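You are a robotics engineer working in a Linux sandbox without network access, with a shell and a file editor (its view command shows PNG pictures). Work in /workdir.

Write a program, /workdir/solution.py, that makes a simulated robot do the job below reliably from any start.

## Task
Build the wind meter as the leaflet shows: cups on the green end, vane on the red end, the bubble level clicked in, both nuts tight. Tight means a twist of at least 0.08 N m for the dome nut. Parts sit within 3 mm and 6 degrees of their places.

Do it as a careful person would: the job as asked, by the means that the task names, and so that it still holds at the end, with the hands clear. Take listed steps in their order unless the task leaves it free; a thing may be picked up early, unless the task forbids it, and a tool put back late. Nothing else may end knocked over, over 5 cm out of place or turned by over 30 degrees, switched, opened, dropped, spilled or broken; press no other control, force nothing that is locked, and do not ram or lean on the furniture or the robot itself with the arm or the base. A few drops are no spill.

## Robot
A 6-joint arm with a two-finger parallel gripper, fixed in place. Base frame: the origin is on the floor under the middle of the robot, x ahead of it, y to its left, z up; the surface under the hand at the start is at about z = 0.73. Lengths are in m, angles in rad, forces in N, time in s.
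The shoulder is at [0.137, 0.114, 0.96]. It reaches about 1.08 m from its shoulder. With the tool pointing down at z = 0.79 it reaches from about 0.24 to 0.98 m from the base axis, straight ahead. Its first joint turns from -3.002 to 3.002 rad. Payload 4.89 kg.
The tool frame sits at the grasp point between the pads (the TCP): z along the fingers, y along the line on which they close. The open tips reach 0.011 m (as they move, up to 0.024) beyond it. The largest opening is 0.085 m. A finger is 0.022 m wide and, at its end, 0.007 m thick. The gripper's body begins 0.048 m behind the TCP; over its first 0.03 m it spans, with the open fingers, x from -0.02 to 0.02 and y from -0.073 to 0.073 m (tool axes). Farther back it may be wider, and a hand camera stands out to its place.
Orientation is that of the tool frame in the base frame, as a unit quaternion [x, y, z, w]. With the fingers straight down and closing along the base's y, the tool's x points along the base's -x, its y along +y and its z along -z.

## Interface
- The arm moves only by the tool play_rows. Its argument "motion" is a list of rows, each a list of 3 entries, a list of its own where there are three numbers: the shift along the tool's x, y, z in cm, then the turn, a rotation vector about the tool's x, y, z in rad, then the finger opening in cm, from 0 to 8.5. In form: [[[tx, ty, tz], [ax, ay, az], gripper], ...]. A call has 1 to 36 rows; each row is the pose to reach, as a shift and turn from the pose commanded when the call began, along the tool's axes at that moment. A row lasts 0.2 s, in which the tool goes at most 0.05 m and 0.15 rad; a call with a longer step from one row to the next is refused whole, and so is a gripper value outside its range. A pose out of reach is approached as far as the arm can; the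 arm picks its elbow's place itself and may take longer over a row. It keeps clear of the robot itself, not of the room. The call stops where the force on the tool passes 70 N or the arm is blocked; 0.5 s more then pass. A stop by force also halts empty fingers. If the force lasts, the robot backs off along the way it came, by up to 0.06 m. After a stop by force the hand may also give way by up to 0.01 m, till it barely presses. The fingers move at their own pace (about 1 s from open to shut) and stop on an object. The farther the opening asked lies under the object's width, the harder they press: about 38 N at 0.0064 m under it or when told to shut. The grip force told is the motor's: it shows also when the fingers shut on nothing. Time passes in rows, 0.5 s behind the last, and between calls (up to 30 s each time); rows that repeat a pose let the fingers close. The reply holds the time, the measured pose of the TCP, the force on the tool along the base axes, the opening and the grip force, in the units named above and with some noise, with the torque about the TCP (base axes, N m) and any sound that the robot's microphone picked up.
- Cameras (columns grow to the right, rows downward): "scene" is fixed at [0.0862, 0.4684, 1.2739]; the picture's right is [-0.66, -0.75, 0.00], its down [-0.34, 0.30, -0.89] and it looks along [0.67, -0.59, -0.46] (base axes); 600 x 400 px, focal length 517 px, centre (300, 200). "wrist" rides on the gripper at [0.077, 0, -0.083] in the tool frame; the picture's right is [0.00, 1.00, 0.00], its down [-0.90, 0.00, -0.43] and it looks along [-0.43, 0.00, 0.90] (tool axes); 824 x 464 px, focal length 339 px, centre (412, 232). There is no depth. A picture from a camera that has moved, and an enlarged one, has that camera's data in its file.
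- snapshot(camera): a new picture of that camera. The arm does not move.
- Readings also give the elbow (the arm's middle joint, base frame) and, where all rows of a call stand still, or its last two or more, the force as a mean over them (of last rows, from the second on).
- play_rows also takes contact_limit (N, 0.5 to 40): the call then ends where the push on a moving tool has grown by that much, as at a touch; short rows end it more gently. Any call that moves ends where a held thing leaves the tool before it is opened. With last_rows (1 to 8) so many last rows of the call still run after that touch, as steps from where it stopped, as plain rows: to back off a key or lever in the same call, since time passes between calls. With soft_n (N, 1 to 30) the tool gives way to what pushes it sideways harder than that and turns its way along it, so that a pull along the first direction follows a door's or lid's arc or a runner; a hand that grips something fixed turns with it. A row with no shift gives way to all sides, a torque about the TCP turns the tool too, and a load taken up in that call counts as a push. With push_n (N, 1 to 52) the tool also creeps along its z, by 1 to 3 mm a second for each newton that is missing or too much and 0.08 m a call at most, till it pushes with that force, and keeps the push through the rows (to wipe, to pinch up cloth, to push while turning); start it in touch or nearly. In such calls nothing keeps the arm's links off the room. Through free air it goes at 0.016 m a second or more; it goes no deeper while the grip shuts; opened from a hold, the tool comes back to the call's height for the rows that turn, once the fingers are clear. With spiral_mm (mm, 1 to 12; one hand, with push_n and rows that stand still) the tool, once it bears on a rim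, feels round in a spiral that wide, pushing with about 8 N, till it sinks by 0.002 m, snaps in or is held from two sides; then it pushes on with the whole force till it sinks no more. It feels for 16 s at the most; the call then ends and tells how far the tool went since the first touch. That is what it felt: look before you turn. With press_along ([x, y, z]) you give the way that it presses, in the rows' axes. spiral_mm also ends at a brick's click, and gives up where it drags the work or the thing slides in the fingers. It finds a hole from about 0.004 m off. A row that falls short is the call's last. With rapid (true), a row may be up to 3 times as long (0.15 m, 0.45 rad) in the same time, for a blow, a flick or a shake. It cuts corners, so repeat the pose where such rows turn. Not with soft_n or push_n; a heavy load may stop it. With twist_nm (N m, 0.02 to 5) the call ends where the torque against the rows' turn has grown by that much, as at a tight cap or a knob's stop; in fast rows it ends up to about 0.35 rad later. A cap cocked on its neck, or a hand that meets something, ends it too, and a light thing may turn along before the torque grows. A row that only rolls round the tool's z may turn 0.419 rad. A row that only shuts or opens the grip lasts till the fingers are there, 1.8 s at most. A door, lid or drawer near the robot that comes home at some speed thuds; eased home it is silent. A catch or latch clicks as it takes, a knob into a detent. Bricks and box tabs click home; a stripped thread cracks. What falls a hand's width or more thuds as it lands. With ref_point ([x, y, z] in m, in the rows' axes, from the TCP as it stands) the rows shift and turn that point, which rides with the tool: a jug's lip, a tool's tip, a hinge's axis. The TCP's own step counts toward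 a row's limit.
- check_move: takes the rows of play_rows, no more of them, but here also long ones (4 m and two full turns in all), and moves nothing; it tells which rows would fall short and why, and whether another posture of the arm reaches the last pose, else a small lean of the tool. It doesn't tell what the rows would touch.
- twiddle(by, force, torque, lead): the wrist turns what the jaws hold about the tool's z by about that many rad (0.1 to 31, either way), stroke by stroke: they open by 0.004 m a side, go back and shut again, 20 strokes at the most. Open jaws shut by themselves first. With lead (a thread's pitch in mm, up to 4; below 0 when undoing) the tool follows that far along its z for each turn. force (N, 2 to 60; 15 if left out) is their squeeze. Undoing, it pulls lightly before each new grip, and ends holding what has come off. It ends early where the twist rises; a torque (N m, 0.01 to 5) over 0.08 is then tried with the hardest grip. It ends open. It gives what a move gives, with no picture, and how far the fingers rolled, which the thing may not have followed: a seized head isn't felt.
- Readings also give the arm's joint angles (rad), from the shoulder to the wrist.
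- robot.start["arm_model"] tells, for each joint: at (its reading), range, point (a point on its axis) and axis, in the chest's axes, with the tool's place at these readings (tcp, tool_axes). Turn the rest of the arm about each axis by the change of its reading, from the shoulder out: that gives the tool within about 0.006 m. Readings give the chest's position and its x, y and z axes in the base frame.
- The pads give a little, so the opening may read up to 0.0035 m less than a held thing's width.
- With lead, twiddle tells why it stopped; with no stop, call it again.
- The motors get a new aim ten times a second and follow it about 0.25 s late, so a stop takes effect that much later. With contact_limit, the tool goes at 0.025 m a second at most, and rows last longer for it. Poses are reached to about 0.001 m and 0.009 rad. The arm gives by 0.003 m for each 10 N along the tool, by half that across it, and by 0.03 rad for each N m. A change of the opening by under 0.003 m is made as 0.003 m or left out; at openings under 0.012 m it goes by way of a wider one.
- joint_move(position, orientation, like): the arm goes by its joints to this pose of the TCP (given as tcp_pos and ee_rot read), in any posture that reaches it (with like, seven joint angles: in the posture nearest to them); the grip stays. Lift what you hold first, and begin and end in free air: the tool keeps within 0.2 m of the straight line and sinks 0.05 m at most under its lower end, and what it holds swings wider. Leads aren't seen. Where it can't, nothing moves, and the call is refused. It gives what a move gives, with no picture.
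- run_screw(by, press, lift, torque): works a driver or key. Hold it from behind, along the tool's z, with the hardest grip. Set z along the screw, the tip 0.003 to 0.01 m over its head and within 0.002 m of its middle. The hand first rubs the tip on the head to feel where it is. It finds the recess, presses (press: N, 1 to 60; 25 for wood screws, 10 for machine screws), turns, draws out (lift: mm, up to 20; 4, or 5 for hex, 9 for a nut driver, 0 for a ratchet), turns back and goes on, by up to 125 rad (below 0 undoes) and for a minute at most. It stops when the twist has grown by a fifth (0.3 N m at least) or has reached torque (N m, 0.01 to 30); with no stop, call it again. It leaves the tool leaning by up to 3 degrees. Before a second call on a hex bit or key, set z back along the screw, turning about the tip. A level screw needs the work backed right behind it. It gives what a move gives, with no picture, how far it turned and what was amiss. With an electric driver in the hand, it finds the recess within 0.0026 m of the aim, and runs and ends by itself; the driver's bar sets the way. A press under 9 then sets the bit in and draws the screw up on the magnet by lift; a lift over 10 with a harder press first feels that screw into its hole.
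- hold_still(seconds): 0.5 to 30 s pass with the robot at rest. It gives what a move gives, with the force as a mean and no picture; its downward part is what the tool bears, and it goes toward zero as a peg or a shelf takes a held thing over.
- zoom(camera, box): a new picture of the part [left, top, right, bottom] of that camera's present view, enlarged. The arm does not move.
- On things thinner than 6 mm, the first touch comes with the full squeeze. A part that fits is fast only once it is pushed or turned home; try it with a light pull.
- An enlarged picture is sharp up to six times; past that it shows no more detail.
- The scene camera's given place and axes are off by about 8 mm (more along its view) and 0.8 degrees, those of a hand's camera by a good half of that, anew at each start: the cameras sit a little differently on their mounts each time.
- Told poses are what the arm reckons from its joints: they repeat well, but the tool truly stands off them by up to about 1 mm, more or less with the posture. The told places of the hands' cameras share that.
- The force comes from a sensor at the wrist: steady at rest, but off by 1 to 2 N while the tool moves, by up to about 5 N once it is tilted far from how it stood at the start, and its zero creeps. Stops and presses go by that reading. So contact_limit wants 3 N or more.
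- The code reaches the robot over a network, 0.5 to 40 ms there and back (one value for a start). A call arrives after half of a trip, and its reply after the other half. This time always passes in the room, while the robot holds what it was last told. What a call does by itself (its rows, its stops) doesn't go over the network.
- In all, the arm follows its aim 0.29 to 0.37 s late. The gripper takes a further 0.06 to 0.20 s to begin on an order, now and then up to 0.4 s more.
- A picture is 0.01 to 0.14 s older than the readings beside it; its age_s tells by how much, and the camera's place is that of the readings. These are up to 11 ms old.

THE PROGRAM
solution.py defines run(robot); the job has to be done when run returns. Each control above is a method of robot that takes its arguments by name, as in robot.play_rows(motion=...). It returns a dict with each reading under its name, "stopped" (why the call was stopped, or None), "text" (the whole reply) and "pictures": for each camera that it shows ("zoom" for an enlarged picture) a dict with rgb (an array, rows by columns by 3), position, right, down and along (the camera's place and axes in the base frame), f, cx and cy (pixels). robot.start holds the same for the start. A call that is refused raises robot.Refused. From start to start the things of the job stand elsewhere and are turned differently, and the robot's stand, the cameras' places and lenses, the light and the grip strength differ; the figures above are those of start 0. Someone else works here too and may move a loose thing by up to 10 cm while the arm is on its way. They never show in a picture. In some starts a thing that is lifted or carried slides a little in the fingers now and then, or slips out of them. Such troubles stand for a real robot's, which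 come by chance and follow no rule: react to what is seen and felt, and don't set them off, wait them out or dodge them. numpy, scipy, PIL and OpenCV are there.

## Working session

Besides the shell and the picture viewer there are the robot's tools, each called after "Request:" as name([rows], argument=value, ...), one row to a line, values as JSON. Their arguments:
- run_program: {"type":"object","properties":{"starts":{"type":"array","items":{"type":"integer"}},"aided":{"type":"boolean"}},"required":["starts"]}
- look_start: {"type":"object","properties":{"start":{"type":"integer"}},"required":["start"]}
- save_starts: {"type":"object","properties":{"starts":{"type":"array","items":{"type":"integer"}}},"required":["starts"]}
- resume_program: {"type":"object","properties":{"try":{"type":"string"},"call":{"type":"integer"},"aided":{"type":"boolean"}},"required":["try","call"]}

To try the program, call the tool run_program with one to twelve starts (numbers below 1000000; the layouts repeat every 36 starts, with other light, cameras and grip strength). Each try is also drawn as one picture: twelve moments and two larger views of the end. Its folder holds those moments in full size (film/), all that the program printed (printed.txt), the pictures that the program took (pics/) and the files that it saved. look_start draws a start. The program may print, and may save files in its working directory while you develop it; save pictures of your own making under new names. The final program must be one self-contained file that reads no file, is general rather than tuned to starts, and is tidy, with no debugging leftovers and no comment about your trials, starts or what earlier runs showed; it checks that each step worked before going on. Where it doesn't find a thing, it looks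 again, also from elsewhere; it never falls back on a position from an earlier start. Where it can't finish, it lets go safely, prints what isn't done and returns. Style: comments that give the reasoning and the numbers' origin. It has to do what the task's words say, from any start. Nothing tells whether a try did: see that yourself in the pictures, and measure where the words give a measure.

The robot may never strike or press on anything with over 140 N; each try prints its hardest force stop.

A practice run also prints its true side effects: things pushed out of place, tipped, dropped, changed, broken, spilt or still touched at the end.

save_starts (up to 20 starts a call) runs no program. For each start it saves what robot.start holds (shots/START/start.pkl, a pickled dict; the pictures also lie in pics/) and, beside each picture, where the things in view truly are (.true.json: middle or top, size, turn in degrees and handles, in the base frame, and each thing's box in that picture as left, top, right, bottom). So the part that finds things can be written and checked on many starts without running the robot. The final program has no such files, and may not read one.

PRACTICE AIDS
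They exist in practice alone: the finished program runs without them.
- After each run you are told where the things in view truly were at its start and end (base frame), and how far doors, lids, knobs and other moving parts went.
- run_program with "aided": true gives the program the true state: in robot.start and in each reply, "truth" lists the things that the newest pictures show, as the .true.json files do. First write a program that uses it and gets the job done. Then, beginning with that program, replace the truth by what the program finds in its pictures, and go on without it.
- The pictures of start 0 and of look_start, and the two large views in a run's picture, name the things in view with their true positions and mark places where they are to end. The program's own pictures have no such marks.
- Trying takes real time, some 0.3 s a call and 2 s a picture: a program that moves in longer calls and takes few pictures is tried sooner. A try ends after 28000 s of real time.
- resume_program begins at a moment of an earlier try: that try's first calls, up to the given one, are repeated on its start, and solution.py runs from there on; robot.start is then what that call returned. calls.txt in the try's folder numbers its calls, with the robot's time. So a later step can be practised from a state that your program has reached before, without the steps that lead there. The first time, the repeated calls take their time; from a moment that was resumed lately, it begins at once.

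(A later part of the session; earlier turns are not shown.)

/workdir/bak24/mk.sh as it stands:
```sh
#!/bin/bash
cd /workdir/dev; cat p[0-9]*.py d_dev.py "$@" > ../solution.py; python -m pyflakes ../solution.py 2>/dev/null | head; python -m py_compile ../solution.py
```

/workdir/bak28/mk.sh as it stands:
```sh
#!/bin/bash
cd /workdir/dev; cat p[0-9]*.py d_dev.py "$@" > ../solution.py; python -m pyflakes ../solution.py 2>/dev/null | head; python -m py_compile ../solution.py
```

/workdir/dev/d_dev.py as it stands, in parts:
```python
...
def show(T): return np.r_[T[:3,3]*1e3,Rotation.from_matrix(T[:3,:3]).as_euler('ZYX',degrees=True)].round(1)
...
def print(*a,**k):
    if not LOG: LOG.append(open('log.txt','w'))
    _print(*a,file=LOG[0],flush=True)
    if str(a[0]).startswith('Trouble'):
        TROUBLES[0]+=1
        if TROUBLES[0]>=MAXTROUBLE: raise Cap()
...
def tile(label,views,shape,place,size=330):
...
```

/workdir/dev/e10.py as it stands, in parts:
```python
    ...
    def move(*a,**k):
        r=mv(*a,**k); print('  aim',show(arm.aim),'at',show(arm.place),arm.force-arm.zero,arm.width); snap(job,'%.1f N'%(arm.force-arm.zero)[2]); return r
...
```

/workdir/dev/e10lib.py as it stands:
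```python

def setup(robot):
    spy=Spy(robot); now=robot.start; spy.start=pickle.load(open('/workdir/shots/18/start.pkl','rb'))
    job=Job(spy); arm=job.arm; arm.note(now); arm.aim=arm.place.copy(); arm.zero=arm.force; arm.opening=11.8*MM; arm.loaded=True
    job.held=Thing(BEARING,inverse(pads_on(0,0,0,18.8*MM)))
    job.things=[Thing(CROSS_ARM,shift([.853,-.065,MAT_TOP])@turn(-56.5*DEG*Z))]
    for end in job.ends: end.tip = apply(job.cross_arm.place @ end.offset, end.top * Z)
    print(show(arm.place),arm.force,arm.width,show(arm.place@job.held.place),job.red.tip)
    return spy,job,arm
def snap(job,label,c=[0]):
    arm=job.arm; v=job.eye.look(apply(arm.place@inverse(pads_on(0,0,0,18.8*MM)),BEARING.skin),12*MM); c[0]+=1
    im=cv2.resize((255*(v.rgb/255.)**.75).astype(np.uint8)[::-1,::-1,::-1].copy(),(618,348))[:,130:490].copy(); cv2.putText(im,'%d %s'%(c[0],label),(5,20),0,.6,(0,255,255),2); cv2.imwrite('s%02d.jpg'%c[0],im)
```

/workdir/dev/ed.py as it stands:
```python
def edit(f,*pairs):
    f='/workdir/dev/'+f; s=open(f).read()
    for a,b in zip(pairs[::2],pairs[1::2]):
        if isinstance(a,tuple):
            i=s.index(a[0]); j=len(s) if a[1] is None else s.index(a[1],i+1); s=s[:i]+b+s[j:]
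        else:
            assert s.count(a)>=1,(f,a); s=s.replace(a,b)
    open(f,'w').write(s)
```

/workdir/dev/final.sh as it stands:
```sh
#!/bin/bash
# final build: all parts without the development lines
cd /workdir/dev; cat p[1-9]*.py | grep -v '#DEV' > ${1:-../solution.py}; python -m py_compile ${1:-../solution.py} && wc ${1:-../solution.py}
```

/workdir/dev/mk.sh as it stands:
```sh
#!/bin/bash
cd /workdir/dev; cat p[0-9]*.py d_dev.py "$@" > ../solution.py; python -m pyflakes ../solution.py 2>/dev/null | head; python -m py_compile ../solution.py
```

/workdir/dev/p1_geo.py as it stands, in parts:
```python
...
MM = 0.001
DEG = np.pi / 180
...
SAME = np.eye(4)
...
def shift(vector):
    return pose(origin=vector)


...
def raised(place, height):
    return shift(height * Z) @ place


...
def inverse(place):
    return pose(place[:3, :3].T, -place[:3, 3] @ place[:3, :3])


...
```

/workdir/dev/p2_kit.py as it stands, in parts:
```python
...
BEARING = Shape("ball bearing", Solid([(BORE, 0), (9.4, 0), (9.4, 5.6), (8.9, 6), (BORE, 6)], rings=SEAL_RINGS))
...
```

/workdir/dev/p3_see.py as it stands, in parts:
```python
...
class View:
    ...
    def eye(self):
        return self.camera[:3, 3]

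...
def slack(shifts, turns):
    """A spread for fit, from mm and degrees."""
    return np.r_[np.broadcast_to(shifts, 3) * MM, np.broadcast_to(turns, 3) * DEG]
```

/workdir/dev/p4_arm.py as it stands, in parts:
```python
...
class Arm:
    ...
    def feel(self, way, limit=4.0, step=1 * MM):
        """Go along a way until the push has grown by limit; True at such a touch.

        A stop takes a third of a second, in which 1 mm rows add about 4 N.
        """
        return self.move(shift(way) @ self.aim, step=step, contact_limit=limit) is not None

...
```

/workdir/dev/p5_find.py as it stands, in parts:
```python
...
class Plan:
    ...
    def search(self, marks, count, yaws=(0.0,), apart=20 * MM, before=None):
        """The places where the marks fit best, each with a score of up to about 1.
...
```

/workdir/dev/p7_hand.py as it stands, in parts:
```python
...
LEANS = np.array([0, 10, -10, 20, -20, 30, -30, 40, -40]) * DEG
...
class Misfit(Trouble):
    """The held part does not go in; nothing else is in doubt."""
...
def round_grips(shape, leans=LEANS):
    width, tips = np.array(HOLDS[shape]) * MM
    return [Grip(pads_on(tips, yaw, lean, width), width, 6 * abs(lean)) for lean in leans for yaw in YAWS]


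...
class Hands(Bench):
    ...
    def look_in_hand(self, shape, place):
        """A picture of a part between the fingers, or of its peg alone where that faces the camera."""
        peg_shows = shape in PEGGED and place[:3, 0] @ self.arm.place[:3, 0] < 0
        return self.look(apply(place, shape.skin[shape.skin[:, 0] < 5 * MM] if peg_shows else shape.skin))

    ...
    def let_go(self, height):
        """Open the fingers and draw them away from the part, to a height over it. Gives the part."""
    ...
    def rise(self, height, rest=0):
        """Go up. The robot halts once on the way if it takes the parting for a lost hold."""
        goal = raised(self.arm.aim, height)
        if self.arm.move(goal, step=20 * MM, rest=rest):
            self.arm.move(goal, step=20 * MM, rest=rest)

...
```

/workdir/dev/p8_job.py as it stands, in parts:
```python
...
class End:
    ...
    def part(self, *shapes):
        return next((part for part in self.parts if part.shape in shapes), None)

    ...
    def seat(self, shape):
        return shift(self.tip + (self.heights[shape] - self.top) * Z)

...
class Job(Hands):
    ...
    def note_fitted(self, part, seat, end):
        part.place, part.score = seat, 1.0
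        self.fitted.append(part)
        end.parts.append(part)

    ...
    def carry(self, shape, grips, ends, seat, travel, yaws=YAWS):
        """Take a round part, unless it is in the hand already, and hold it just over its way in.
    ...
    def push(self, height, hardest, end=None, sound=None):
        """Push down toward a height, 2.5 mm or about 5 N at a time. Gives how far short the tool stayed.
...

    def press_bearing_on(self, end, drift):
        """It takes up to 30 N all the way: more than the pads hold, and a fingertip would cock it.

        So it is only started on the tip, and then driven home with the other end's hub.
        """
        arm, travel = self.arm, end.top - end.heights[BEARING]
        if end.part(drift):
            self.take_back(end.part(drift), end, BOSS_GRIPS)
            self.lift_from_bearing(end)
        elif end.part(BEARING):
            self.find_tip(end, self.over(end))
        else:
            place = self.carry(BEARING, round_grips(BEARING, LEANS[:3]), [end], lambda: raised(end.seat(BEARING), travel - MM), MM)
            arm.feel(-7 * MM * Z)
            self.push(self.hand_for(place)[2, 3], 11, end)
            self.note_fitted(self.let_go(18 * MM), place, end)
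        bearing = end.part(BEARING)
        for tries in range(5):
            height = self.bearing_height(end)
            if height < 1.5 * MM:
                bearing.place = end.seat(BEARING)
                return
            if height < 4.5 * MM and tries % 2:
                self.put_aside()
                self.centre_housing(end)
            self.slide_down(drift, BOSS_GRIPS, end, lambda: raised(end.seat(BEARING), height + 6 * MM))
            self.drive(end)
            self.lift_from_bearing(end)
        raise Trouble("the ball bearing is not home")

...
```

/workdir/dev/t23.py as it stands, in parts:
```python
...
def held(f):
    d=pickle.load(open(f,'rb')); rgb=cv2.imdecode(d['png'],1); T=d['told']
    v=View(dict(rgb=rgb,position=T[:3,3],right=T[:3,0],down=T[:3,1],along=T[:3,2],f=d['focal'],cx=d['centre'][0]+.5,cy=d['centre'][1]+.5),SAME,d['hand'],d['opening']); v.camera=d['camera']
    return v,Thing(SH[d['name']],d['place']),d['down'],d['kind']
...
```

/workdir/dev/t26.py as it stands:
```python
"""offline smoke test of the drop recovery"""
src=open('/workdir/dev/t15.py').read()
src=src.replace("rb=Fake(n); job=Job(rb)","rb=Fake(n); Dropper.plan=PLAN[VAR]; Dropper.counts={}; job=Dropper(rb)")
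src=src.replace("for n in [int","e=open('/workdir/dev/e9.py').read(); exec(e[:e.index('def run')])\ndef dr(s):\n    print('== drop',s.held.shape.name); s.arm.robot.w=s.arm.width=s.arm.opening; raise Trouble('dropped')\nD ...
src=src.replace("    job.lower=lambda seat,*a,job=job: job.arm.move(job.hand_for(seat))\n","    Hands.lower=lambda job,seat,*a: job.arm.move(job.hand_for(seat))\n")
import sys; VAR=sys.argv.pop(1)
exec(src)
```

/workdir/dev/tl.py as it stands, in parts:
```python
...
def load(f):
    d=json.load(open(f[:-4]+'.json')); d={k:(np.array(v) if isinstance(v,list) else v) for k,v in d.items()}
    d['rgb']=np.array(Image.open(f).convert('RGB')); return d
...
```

```bash
cd /workdir/dev && cp -r /workdir/dev/p[1-9]*.py /workdir/bak31/ 2>/dev/null; python - <<'E'
from ed import edit
edit('p8_job.py',
'''    def press_bearing_on(self, end, drift):''',
'''    def start_bearing(self, end):
        """Press a bearing onto the tip with 11 N.

        If the hand gives sooner, the bearing either slides on easily or has missed the tip and rolls between the pads.
        """
        arm, travel = self.arm, end.top - end.heights[BEARING]
        place = self.carry(BEARING, round_grips(BEARING, LEANS[:3]), [end], lambda: raised(end.seat(BEARING), travel - MM), MM)
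        arm.feel(-7 * MM * Z)
        if self.push(arm.place[2, 3] + 0.5 * MM, 11, end) < -3 * MM:
            view = self.look_in_hand(BEARING, arm.place @ self.held.place)
            seen, met = search([view], BEARING, view.hand @ self.held.place, slack([1, 1, 2], [12, 12, 0.01]))
            print("   started", round(met, 2), show(seen), show(inverse(view.hand @ self.held.place) @ seen)); tile("started", [view], BEARING, seen)    #DEV
            if met > 0.4 and seen[2, 2] < np.cos(10 * DEG):
                self.held.place, self.fit_to_use, end.measured = inverse(view.hand) @ seen, False, False
                self.rise(20 * MM)
                raise Misfit("the ball bearing has missed the tip of its shaft")
        self.note_fitted(self.let_go(18 * MM), place, end)

    def press_bearing_on(self, end, drift):''',
('''            place = self.carry(BEARING, round_grips(BEARING, LEANS[:3]), [end], lambda: raised(end.seat(BEARING), travel - MM), MM)
            arm.feel''','''        bearing = end.part(BEARING)
        for tries'''),
'''            self.start_bearing(end)
''',
'''        arm, travel = self.arm, end.top - end.heights[BEARING]
        if end.part(drift):''','''        if end.part(drift):''')
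E
sed -n '/def start_bearing/,/def drive/p' p8_job.py
cat > e12.py <<'E'
def run(robot):
    spy,job,arm=setup(robot); snap(job,'start')
    job.eye.correction=pickle.load(open('/tmp/k18.pkl','rb'))[0] if os.path.exists('/tmp/k18.pkl') else SAME
    job.fit_to_use=True; job.down=Z
    v=job.look_in_hand(BEARING,arm.place@job.held.place)
    p,met=search([v],BEARING,v.hand@job.held.place,slack([3,3,2],0.01)); print('held',met,show(inverse(v.hand@job.held.place)@p)); job.held.place=inverse(v.hand)@p
    arm.move(arm.aim@shift([DX*MM,0,0]),rest=2)
    job.carry=lambda *a: arm.place@job.held.place
    try: job.start_bearing(job.red)
    except Trouble as e: print('T',e)
    snap(job,'end')
DX=0
E
ls /tmp/k18.pkl; ./mk.sh e10lib.py e12.py
```

```text
    def start_bearing(self, end):
        """Press a bearing onto the tip with 11 N.

        If the hand gives sooner, the bearing either slides on easily or has missed the tip and rolls between the pads.
        """
        arm, travel = self.arm, end.top - end.heights[BEARING]
        place = self.carry(BEARING, round_grips(BEARING, LEANS[:3]), [end], lambda: raised(end.seat(BEARING), travel - MM), MM)
        arm.feel(-7 * MM * Z)
        if self.push(arm.place[2, 3] + 0.5 * MM, 11, end) < -3 * MM:
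            view = self.look_in_hand(BEARING, arm.place @ self.held.place)
            seen, met = search([view], BEARING, view.hand @ self.held.place, slack([1, 1, 2], [12, 12, 0.01]))
            print("   started", round(met, 2), show(seen), show(inverse(view.hand @ self.held.place) @ seen)); tile("started", [view], BEARING, seen)    #DEV
            if met > 0.4 and seen[2, 2] < np.cos(10 * DEG):
                self.held.place, self.fit_to_use, end.measured = inverse(view.hand) @ seen, False, False
                self.rise(20 * MM)
                raise Misfit("the ball bearing has missed the tip of its shaft")
        self.note_fitted(self.let_go(18 * MM), place, end)

    def press_bearing_on(self, end, drift):
        """It takes up to 30 N all the way: more than the pads hold, and a fingertip would cock it.

        So it is only started on the tip, and then driven home with the other end's hub.
        """
        if end.part(drift):
            self.take_back(end.part(drift), end, BOSS_GRIPS)
            self.lift_from_bearing(end)
        elif end.part(BEARING):
            self.find_tip(end, self.over(end))
        else:
            self.start_bearing(end)
        bearing = end.part(BEARING)
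        for tries in range(5):
            height = self.bearing_height(end)
            if height < 1.5 * MM:
                bearing.place = end.seat(BEARING)
                return
            if height < 4.5 * MM and tries % 2:
                self.put_aside()
                self.centre_housing(end)
            self.slide_down(drift, BOSS_GRIPS, end, lambda: raised(end.seat(BEARING), height + 6 * MM))
            self.drive(end)
            self.lift_from_bearing(end)
        raise Trouble("the ball bearing is not home")

    def drive(self, end):ls: cannot access '/tmp/k18.pkl': No such file or directory
```

Request:
resume_program(try="032_start18", call=359)

```text
start 18: the program ran to its end; ended at 682 s after 12 calls; force stops 0; side effects: wd vane bearing is still touched; picture: runs/036_start18/film.png
truly, at the start (base frame, m): cross arm on its foot middle [0.852, -0.063, 0.806], turned -58.0 degrees; speed sensor middle [0.961, 0.149, 0.742], turned -137.0 degrees; tall housing middle [0.669, -0.071, 0.763], turned 169.0 degrees; ball bearing middle [0.703, 0.105, 0.752], turned -90.0 degrees; cup hub middle [0.659, 0.306, 0.749], turned 175.0 degrees; wind cup middle [0.977, 0.192, 0.739], turned 10.0 degrees; wind cup middle [0.855, 0.225, 0.747], turned -161.0 degrees; wind cup middle [0.734, 0.153, 0.744], turned -99.0 degrees; direction sensor middle [0.635, 0.103, 0.742], turned 42.0 degrees; short housing middle [0.678, -0.436, 0.752], turned -107.0 degrees; ball bearing middle [0.703, -0.255, 0.752], turned -90.0 degrees; vane hub middle [0.75, -0.425, 0.749], turned 35.0 degrees; vane tail middle [0.805, -0.34, 0.783], turned -90.0 degrees; vane pointer middle [0.881, -0.317, 0.761], turned -90.0 degrees; dome nut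 middle [0.65, 0.189, 0.747], turned 19.0 degrees; dome nut middle [0.665, -0.18, 0.747], turned 145.0 degrees
truly, at the end (base frame, m): cross arm on its foot middle [0.854, -0.064, 0.806], turned -58.0 degrees; tall housing middle [0.793, 0.033, 0.815], turned -29.0 degrees; cup hub middle [0.659, 0.306, 0.749], turned 175.0 degrees; wind cup middle [0.976, 0.192, 0.739], turned 10.0 degrees; wind cup middle [0.856, 0.224, 0.747], turned -161.0 degrees; wind cup middle [0.734, 0.153, 0.744], turned -99.0 degrees; short housing middle [0.914, -0.161, 0.804], turned -77.0 degrees; ball bearing middle [0.909, -0.159, 0.874], turned -89.0 degrees; vane hub middle [0.673, 0.002, 0.749], turned 39.0 degrees; vane tail middle [0.806, -0.34, 0.783], turned -90.0 degrees; vane pointer middle [0.881, -0.317, 0.761], turned -90.0 degrees; dome nut middle [0.65, 0.189, 0.747], turned 19.0 degrees; dome nut middle [0.665, -0.18, 0.747], turned 145.0 degrees; bubble level middle [0.854, -0.064, 0.796], turned -43.0 degrees; green kit board middle [0.799, -0.075, 0.734], turned -90.0 degrees; leaflet middle [1.104, -0.098, 0.863], turned -88.0 degrees
```

```bash
cd /workdir/runs/036_start18 && sed 's/  */ /g; s/array//g' log.txt | cut -c1-200; python - <<'E'
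import cv2,numpy as np,glob
ims=[cv2.resize(cv2.imread(f),(348,348)) for f in sorted(glob.glob('s*.jpg'))+sorted(glob.glob('t*.jpg'))]
cv2.imwrite('/tmp/a.png',np.hstack(ims))
E
```

```text
[ 909.3 -159.9 878.2 164.9 -0.1 179.9] [0.17 0.36 0.32] 0.0186 [ 909.3 -159.8 854. -15.1 0.1 0.1] [ 0.92 -0.16 0.85]
held 0.9454247542278281 [ 2.8 2. -3.3 0. -0. 0. ]
 [4 play_rows] stopped in row 7: CONTACT
 push -0.6 [-0.95 0.2 5.4 ] 0.0 0.0186 ['[-0.1, -0.04, 0.02]']
 push -1.4 [0.71 0.13 7.62] 0.3875519585382373 0.0186 ['[-0.09, -0.05, 0.02]']
 push -3.5 [-0.37 0.83 8.08] 0.8584924992832436 0.0179 ['[-0.09, -0.04, 0.03]']
 eased [-0.2 0.03 0.91] [ 908.71 -158.92 872.69] 0.0179
 started 0.85 [ 913.7 -158.3 845.8 -14.8 -30.1 0.6] [ 2.4 0. 0.7 -0.1 -30. 0.6]
 tile 1 started
T the ball bearing has missed the tip of its shaft
```

View /tmp/a.png

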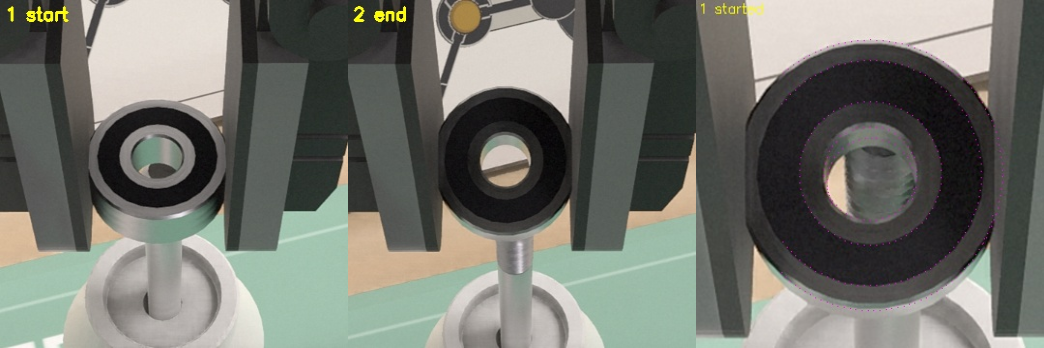

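```bash
cd /workdir/dev && sed -i 's/^DX=0/DX=-3.8/; s/^    try: job.start_bearing/    pu=job.push; job.push=lambda *a: pu(*a)-1\n    try: job.start_bearing/' e12.py && ./mk.sh e10lib.py e12.py
```

```text
(no output)
```

Request:
resume_program(try="032_start18", call=359)

```text
start 18: the program ran to its end; ended at 685 s after 14 calls; force stops 0; side effects: none; picture: runs/037_start18/film.png
truly, at the start (base frame, m): cross arm on its foot middle [0.852, -0.063, 0.806], turned -58.0 degrees; speed sensor middle [0.961, 0.149, 0.742], turned -137.0 degrees; tall housing middle [0.669, -0.071, 0.763], turned 169.0 degrees; ball bearing middle [0.703, 0.105, 0.752], turned -90.0 degrees; cup hub middle [0.659, 0.306, 0.749], turned 175.0 degrees; wind cup middle [0.977, 0.192, 0.739], turned 10.0 degrees; wind cup middle [0.855, 0.225, 0.747], turned -161.0 degrees; wind cup middle [0.734, 0.153, 0.744], turned -99.0 degrees; direction sensor middle [0.635, 0.103, 0.742], turned 42.0 degrees; short housing middle [0.678, -0.436, 0.752], turned -107.0 degrees; ball bearing middle [0.703, -0.255, 0.752], turned -90.0 degrees; vane hub middle [0.75, -0.425, 0.749], turned 35.0 degrees; vane tail middle [0.805, -0.34, 0.783], turned -90.0 degrees; vane pointer middle [0.881, -0.317, 0.761], turned -90.0 degrees; dome nut middle [0.65, 0.189, 0.747], turned 19.0 degrees; dome nut middle [0.665, -0.18, 0.747], turned 145.0 degrees
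truly, at the end (base frame, m): cross arm on its foot middle [0.854, -0.064, 0.806], turned -58.0 degrees; tall housing middle [0.793, 0.033, 0.815], turned -29.0 degrees; cup hub middle [0.659, 0.306, 0.749], turned 175.0 degrees; wind cup middle [0.976, 0.192, 0.739], turned 10.0 degrees; wind cup middle [0.856, 0.224, 0.747], turned -161.0 degrees; wind cup middle [0.734, 0.153, 0.744], turned -99.0 degrees; short housing middle [0.914, -0.161, 0.804], turned -77.0 degrees; ball bearing middle [0.914, -0.161, 0.853], turned -81.0 degrees; vane hub middle [0.673, 0.002, 0.749], turned 39.0 degrees; vane tail middle [0.806, -0.34, 0.783], turned -90.0 degrees; vane pointer middle [0.881, -0.317, 0.761], turned -90.0 degrees; dome nut middle [0.65, 0.189, 0.747], turned 19.0 degrees; dome nut middle [0.665, -0.18, 0.747], turned 145.0 degrees; bubble level middle [0.854, -0.064, 0.796], turned -43.0 degrees; leaflet middle [1.104, -0.098, 0.863], turned -88.0 degrees; green kit board middle [0.799, -0.075, 0.734], turned -90.0 degrees
```

```bash
cd /workdir/runs/037_start18 && sed 's/  */ /g; s/array//g' log.txt | cut -c1-200
```

```text
[ 909.3 -159.9 878.2 164.9 -0.1 179.9] [0.17 0.36 0.32] 0.0186 [ 909.3 -159.8 854. -15.1 0.1 0.1] [ 0.92 -0.16 0.85]
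held 0.9456462302072284 [ 2.8 2. -3.3 0. -0. 0. ]
 [4 play_rows] stopped in row 7: CONTACT
 push -0.6 [ 2.76 -0.59 3.44] 0.1103873970624607 0.0186 ['[-0.12, -0.08, 0.02]']
 push -0.9 [-1.01 0.28 8.04] -0.08338858220673079 0.0186 ['[-0.1, 0.0, 0.03]']
 push -1.5 [ 0.75 -1.8 10.84] 0.1655810955936604 0.0186 ['[-0.13, 0.01, 0.02]']
 push -4.7 [ 1.46 -2.07 10.37] 0.49793935560067487 0.0182 ['[-0.04, 0.01, 0.04]']
 eased [ 0.43 -0.7 0.92] [ 912.51 -160.32 870.49] 0.0182
 started 0.89 [ 916.4 -159.4 846. -14.5 -7.2 -0. ] [ 1. -0. 2.9 0. -6.8 -0.1]
 tile 1 started
```

```bash
cd /workdir/dev && python - <<'E'
from ed import edit
edit('p8_job.py','''            if met > 0.4 and seen[2, 2] < np.cos(10 * DEG):
''','''            if met > 0.4 and seen[2, 2] < np.cos(15 * DEG):     # on the shaft it tilts by about 6 degrees at most
''')
E
(timeout 280 python t15.py 7 2>&1 | tail -5) & (timeout 280 python t26.py A 7 2>&1 | tail -8); wait; ./final.sh; python chk.py | head; cp ../solution.py ../final_v2.py
```

```text
   turned -90.0 0.042 [0 0 0] []
   lay nearer wind cup [1013.04  168.36  747.39   85.72   12.62   45.28] [725.99 -12.87 742.78 167.28 -12.66  90.  ] [1005.74  194.23  760.1    78.71   24.95  150.51]
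   turned -119.99999999999999 0.042 [0 0 0] []
   turned 37.1763296513875 0.042 [0 0 0] []
== calls 674 pics 162 t 879 cpu 64
   lay nearer wind cup [1013.04  168.36  747.39   85.72   12.62   45.28] [725.99 -12.87 742.78 167.28 -12.66  90.  ] [1005.74  194.23  760.1    78.71   24.95  150.51]
   turned -119.99999999999999 0.042 [0 0 0] []
== drop vane tail
Trouble: dropped
   turned 37.17632965138806 0.042 [0 0 0] []
== drop dome nut
Trouble: dropped
== calls 767 pics 193 t 968 cpu 67
  2610  17629 137075 ../solution.py
unused local face skin
unused local right edge_maps
unused local down edge_maps
unused local move spread
unused local axis spread
unused local layer search
unused local yaws likely_places
unused local turns proposals
unused local correction misses
unused local axis stands
```

Request:
run_program(starts=[22,23,24,25])

```text
start 22: the program ran to its end; ended at 1482 s after 684 calls; force stops 0; side effects: none; picture: runs/038_start22/film.png
truly, at the start (base frame, m): cross arm on its foot middle [0.768, 0.025, 0.806], turned -90.0 degrees; speed sensor middle [0.911, 0.059, 0.742], turned -165.0 degrees; tall housing middle [0.857, 0.002, 0.763], turned 161.0 degrees; ball bearing middle [0.653, 0.205, 0.752], turned -90.0 degrees; cup hub middle [0.634, 0.278, 0.749], turned 66.0 degrees; wind cup middle [0.937, 0.331, 0.739], turned 59.0 degrees; wind cup middle [0.8, 0.276, 0.764], turned 90.0 degrees; wind cup middle [0.738, 0.276, 0.764], turned 90.0 degrees; direction sensor middle [0.65, 0.13, 0.742], turned 97.0 degrees; short housing middle [0.879, -0.132, 0.752], turned 74.0 degrees; ball bearing middle [0.653, -0.155, 0.752], turned -90.0 degrees; vane hub middle [0.588, -0.356, 0.749], turned -50.0 degrees; vane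 tail middle [0.755, -0.24, 0.783], turned -90.0 degrees; vane pointer middle [0.83, -0.217, 0.761], turned -90.0 degrees; dome nut middle [0.655, 0.421, 0.747], turned -80.0 degrees; dome nut middle [0.602, -0.297, 0.747], turned 93.0 degrees
truly, at the end (base frame, m): cross arm on its foot middle [0.766, 0.027, 0.806], turned -90.0 degrees; tall housing middle [0.767, 0.142, 0.815], turned 175.0 degrees; cup hub middle [0.766, 0.142, 0.854], turned -90.0 degrees; wind cup middle [0.813, 0.161, 0.86], turned 30.0 degrees; wind cup middle [0.727, 0.173, 0.86], turned 150.0 degrees; wind cup middle [0.76, 0.092, 0.86], turned -90.0 degrees; short housing middle [0.766, -0.088, 0.804], turned 74.0 degrees; vane hub middle [0.765, -0.089, 0.832], turned -90.0 degrees; vane tail middle [0.765, -0.024, 0.857], turned 90.0 degrees; vane pointer middle [0.765, -0.129, 0.834], turned -90.0 degrees; dome nut middle [0.767, 0.142, 0.875], turned -92.0 degrees; dome nut middle [0.765, -0.088, 0.853], turned 91.0 degrees; bubble level middle [0.766, 0.027, 0.796], turned 87.0 degrees; right bearing peg middle [0.653, -0.155, 0.745], turned -90.0 degrees; green kit board middle [0.748, 0.025, 0.734], turned -90.0 degrees; left bearing peg middle [0.653, 0.205, 0.745], turned -90.0 degrees
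Done: find the parts.
Done: bring the cross arm within reach.
Done: click the bubble level in.
Done: put the speed sensor on.
Done: put the direction sensor on.
Done: put the tall housing on.
Done: put the short housing on.
Done: press the green end's bearing on.
Done: press the red end's bearing on.
Done: put the cup hub on.
Done: put the vane hub on.
Done: plug the first cup in.
Done: plug the second cup in.
Done: plug the third cup in.
Done: plug the tail in.
Done: plug the pointer in.
Done: turn the cups as drawn.
Done: turn the vane as drawn.
Trouble: the part slipped out of the fingers
Done: screw the green end's nut tight.
Done: screw the red end's nut tight.
The wind meter is built.

start 23: the program ran to its end; ended at 1545 s after 684 calls; force stops 0; side effects: none; picture: runs/038_start23/film.png
truly, at the start (base frame, m): cross arm on its foot middle [0.762, 0.007, 0.806], turned 82.0 degrees; speed sensor middle [0.882, -0.116, 0.742], turned -58.0 degrees; tall housing middle [0.633, -0.031, 0.763], turned -152.0 degrees; ball bearing middle [0.653, 0.155, 0.752], turned -90.0 degrees; cup hub middle [0.583, 0.193, 0.749], turned -83.0 degrees; wind cup middle [0.916, 0.314, 0.742], turned -137.0 degrees; wind cup middle [0.852, 0.282, 0.746], turned 102.0 degrees; wind cup middle [0.703, 0.261, 0.744], turned -149.0 degrees; direction sensor middle [0.579, -0.235, 0.742], turned -15.0 degrees; short housing middle [0.916, -0.274, 0.752], turned -170.0 degrees; ball bearing middle [0.653, -0.205, 0.752], turned -90.0 degrees; vane hub middle [0.667, -0.432, 0.749], turned -142.0 degrees; vane tail middle [0.756, -0.29, 0.783], turned -90.0 degrees; vane pointer middle [0.831, -0.267, 0.761], turned -90.0 degrees; dome nut middle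 [0.584, 0.04, 0.747], turned 83.0 degrees; dome nut middle [0.636, -0.37, 0.747], turned -173.0 degrees
truly, at the end (base frame, m): cross arm on its foot middle [0.757, 0.007, 0.806], turned 81.0 degrees; tall housing middle [0.739, -0.107, 0.815], turned -121.0 degrees; cup hub middle [0.739, -0.106, 0.854], turned 81.0 degrees; wind cup middle [0.69, -0.117, 0.86], turned -159.0 degrees; wind cup middle [0.774, -0.143, 0.86], turned -39.0 degrees; wind cup middle [0.754, -0.058, 0.86], turned 81.0 degrees; short housing middle [0.775, 0.12, 0.804], turned -141.0 degrees; vane hub middle [0.775, 0.12, 0.832], turned 80.0 degrees; vane tail middle [0.764, 0.057, 0.856], turned -100.0 degrees; vane pointer middle [0.782, 0.16, 0.835], turned 80.0 degrees; dome nut middle [0.739, -0.107, 0.875], turned 85.0 degrees; dome nut middle [0.775, 0.12, 0.853], turned -69.0 degrees; bubble level middle [0.757, 0.007, 0.796], turned -48.0 degrees; left bearing peg middle [0.653, 0.155, 0.745], turned -90.0 degrees; green kit board middle [0.748, -0.025, 0.734], turned -90.0 degrees; cup holder middle [0.793, 0.214, 0.75], turned 90.0 degrees
Done: find the parts.
Done: bring the cross arm within reach.
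Done: click the bubble level in.
Done: put the speed sensor on.
Done: put the direction sensor on.
Trouble: the tall housing is not where it was
Done: put the tall housing on.
Done: put the short housing on.
Done: press the green end's bearing on.
Done: press the red end's bearing on.
Done: put the cup hub on.
Done: put the vane hub on.
Done: plug the first cup in.
Done: plug the second cup in.
Done: plug the third cup in.
Done: plug the tail in.
Done: plug the pointer in.
Done: turn the cups as drawn.
Done: turn the vane as drawn.
Done: screw the green end's nut tight.
Done: screw the red end's nut tight.
The wind meter is built.

start 24: the program ran to its end; ended at 1451 s after 661 calls; force stops 0; side effects: none; picture: runs/038_start24/film.png
truly, at the start (base frame, m): cross arm on its foot middle [0.768, -0.175, 0.806], turned -90.0 degrees; speed sensor middle [0.858, -0.231, 0.742], turned -92.0 degrees; tall housing middle [0.586, -0.131, 0.763], turned 57.0 degrees; ball bearing middle [0.653, 0.005, 0.752], turned -90.0 degrees; cup hub middle [0.657, 0.057, 0.749], turned -176.0 degrees; wind cup middle [0.905, 0.09, 0.742], turned 169.0 degrees; wind cup middle [0.8, 0.076, 0.764], turned 90.0 degrees; wind cup middle [0.738, 0.076, 0.764], turned 90.0 degrees; direction sensor middle [0.606, -0.212, 0.742], turned 1.0 degrees; short housing middle [0.695, -0.435, 0.752], turned -47.0 degrees; ball bearing middle [0.653, -0.355, 0.752], turned -90.0 degrees; vane hub middle [0.875, -0.322, 0.749], turned -62.0 degrees; vane tail middle [0.755, -0.44, 0.783], turned -90.0 degrees; vane pointer middle [0.83, -0.417, 0.761], turned -90.0 degrees; dome nut middle [0.693, 0.147, 0.747], turned -161.0 degrees; dome nut middle [0.573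, -0.423, 0.747], turned 96.0 degrees
truly, at the end (base frame, m): cross arm on its foot middle [0.763, -0.173, 0.806], turned -90.0 degrees; tall housing middle [0.764, -0.058, 0.815], turned 72.0 degrees; cup hub middle [0.763, -0.058, 0.854], turned 149.0 degrees; wind cup middle [0.724, -0.027, 0.86], turned 149.0 degrees; wind cup middle [0.81, -0.04, 0.86], turned 29.0 degrees; wind cup middle [0.756, -0.108, 0.86], turned -91.0 degrees; short housing middle [0.762, -0.288, 0.804], turned -32.0 degrees; vane hub middle [0.762, -0.288, 0.832], turned -90.0 degrees; vane tail middle [0.763, -0.224, 0.856], turned 90.0 degrees; vane pointer middle [0.762, -0.329, 0.835], turned -90.0 degrees; dome nut middle [0.763, -0.288, 0.853], turned 175.0 degrees; dome nut middle [0.763, -0.058, 0.875], turned 142.0 degrees; bubble level middle [0.763, -0.173, 0.796], turned 143.0 degrees; left bearing peg middle [0.653, 0.005, 0.745], turned -90.0 degrees; right bearing peg middle [0.653, -0.355, 0.745], turned -90.0 degrees; green kit board middle [0.748, -0.175, 0.734], turned -90.0 degrees
Done: find the parts.
Done: bring the cross arm within reach.
Done: click the bubble level in.
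Done: put the speed sensor on.
Done: put the direction sensor on.
Done: put the tall housing on.
Done: put the short housing on.
Done: press the green end's bearing on.
Done: press the red end's bearing on.
Done: put the cup hub on.
Done: put the vane hub on.
Done: plug the first cup in.
Done: plug the second cup in.
Done: plug the third cup in.
Done: plug the tail in.
Done: plug the pointer in.
Done: turn the cups as drawn.
Done: turn the vane as drawn.
Done: screw the green end's nut tight.
Done: screw the red end's nut tight.
The wind meter is built.

start 25: the program ran to its end; ended at 1388 s after 674 calls; force stops 0; side effects: none; picture: runs/038_start25/film.png
truly, at the start (base frame, m): cross arm on its foot middle [0.718, -0.125, 0.806], turned -90.0 degrees; speed sensor middle [0.809, -0.253, 0.742], turned 76.0 degrees; tall housing middle [0.647, 0.215, 0.763], turned -70.0 degrees; ball bearing middle [0.603, 0.055, 0.752], turned -90.0 degrees; cup hub middle [0.545, 0.056, 0.749], turned -125.0 degrees; wind cup middle [0.839, 0.192, 0.744], turned 103.0 degrees; wind cup middle [0.75, 0.126, 0.764], turned 90.0 degrees; wind cup middle [0.665, 0.159, 0.745], turned -157.0 degrees; direction sensor middle [0.868, -0.189, 0.742], turned 42.0 degrees; short housing middle [0.558, -0.253, 0.752], turned 5.0 degrees; ball bearing middle [0.603, -0.305, 0.752], turned -90.0 degrees; vane hub middle [0.792, -0.462, 0.749], turned 43.0 degrees; vane tail middle [0.706, -0.39, 0.783], turned -90.0 degrees; vane pointer middle [0.781, -0.367, 0.761], turned -90.0 degrees; dome nut middle [0.522, -0.047, 0.747], turned 26.0 degrees; dome nut middle [0.592, -0.486, 0.747], turned -24.0 degrees
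truly, at the end (base frame, m): cross arm on its foot middle [0.716, -0.123, 0.806], turned -90.0 degrees; tall housing middle [0.717, -0.008, 0.815], turned -86.0 degrees; ball bearing middle [0.717, -0.008, 0.84], turned -87.0 degrees; cup hub middle [0.734, -0.328, 0.773], turned -116.0 degrees; wind cup middle [0.839, 0.192, 0.744], turned 102.0 degrees; wind cup middle [0.75, 0.126, 0.764], turned 90.0 degrees; wind cup middle [0.665, 0.158, 0.746], turned -157.0 degrees; short housing middle [0.716, -0.238, 0.804], turned 19.0 degrees; ball bearing middle [0.716, -0.238, 0.818], turned -79.0 degrees; vane hub middle [0.561, 0.165, 0.749], turned 92.0 degrees; vane tail middle [0.706, -0.389, 0.783], turned -90.0 degrees; vane pointer middle [0.781, -0.366, 0.761], turned -90.0 degrees; dome nut middle [0.522, -0.047, 0.747], turned 26.0 degrees; dome nut middle [0.592, -0.486, 0.747], turned -24.0 degrees; bubble level middle [0.716, -0.123, 0.796], turned 178.0 degrees; right bearing peg middle [0.603, -0.305, 0.745], turned -90.0 degrees
Done: find the parts.
Done: bring the cross arm within reach.
Done: click the bubble level in.
Done: put the speed sensor on.
Done: put the direction sensor on.
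Done: put the tall housing on.
Done: put the short housing on.
Done: press the green end's bearing on.
Trouble: the part slipped out of the fingers
Done: press the red end's bearing on.
Trouble: the cup hub is not in sight
Trouble: the cup hub is not in sight
Trouble: the cup hub is not in sight
Trouble: the cup hub is not in sight
Trouble: the cup hub is not in sight
Trouble: the cup hub is not in sight
Trouble: the cup hub is not in sight
Trouble: the cup hub is not in sight
Giving up, as the cup hub is not in sight. Not done: put the cup hub on; put the vane hub on; plug the first cup in; plug the second cup in; plug the third cup in; plug the tail in; plug the pointer in; turn the cups as drawn; turn the vane as drawn; screw the green end's nut tight; screw the red end's nut tight.
```

```bash
cd /workdir/runs/038_start25; cat ../../dev/pl.py; grep -n "left the tool\|thud" calls.txt | head; tail -5 calls.txt | cut -c1-200; ls pics | wc -l; ls film
```

```text
"""list the pictures of a run with the hand's pose: pl.py RUN from to"""
exec(open('/workdir/dev/tl.py').read())
import json,glob,os
run=sys.argv[1]; a,b=int(sys.argv[2]),int(sys.argv[3])
for f in sorted(glob.glob(f'/workdir/runs/{run}/pics/*.json'),key=lambda f:int(os.path.basename(f).split('_')[0])):
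    n=int(os.path.basename(f).split('_')[0])
    if a<=n<=b:
        p=json.load(open(f)); e=np.array(p['position']); d=np.array(p['along'])
        ray=np.array(p['right'])*(412-p['cx'])/p['f']+np.array(p['down'])*(232-p['cy'])/p['f']+d
        print(os.path.basename(f)[:-5],(e*1e3).round(),'f',round(p['f']),'at .74',((e+ray*(.745-e[2])/ray[2])*1e3).round()[:2],'at .85',((e+ray*(.85-e[2])/ray[2])*1e3).round()[:2])
670 1378.0 s play_rows
671 1378.0 s zoom
672 1380.1 s play_rows
673 1380.1 s zoom
674 1387.5 s play_rows
462
00_0s.png
01_65s.png
02_134s.png
03_193s.png
04_240s.png
05_334s.png
06_414s.png
07_575s.png
08_738s.png
09_1042s.png
10_1234s.png
11_1388s.png
```

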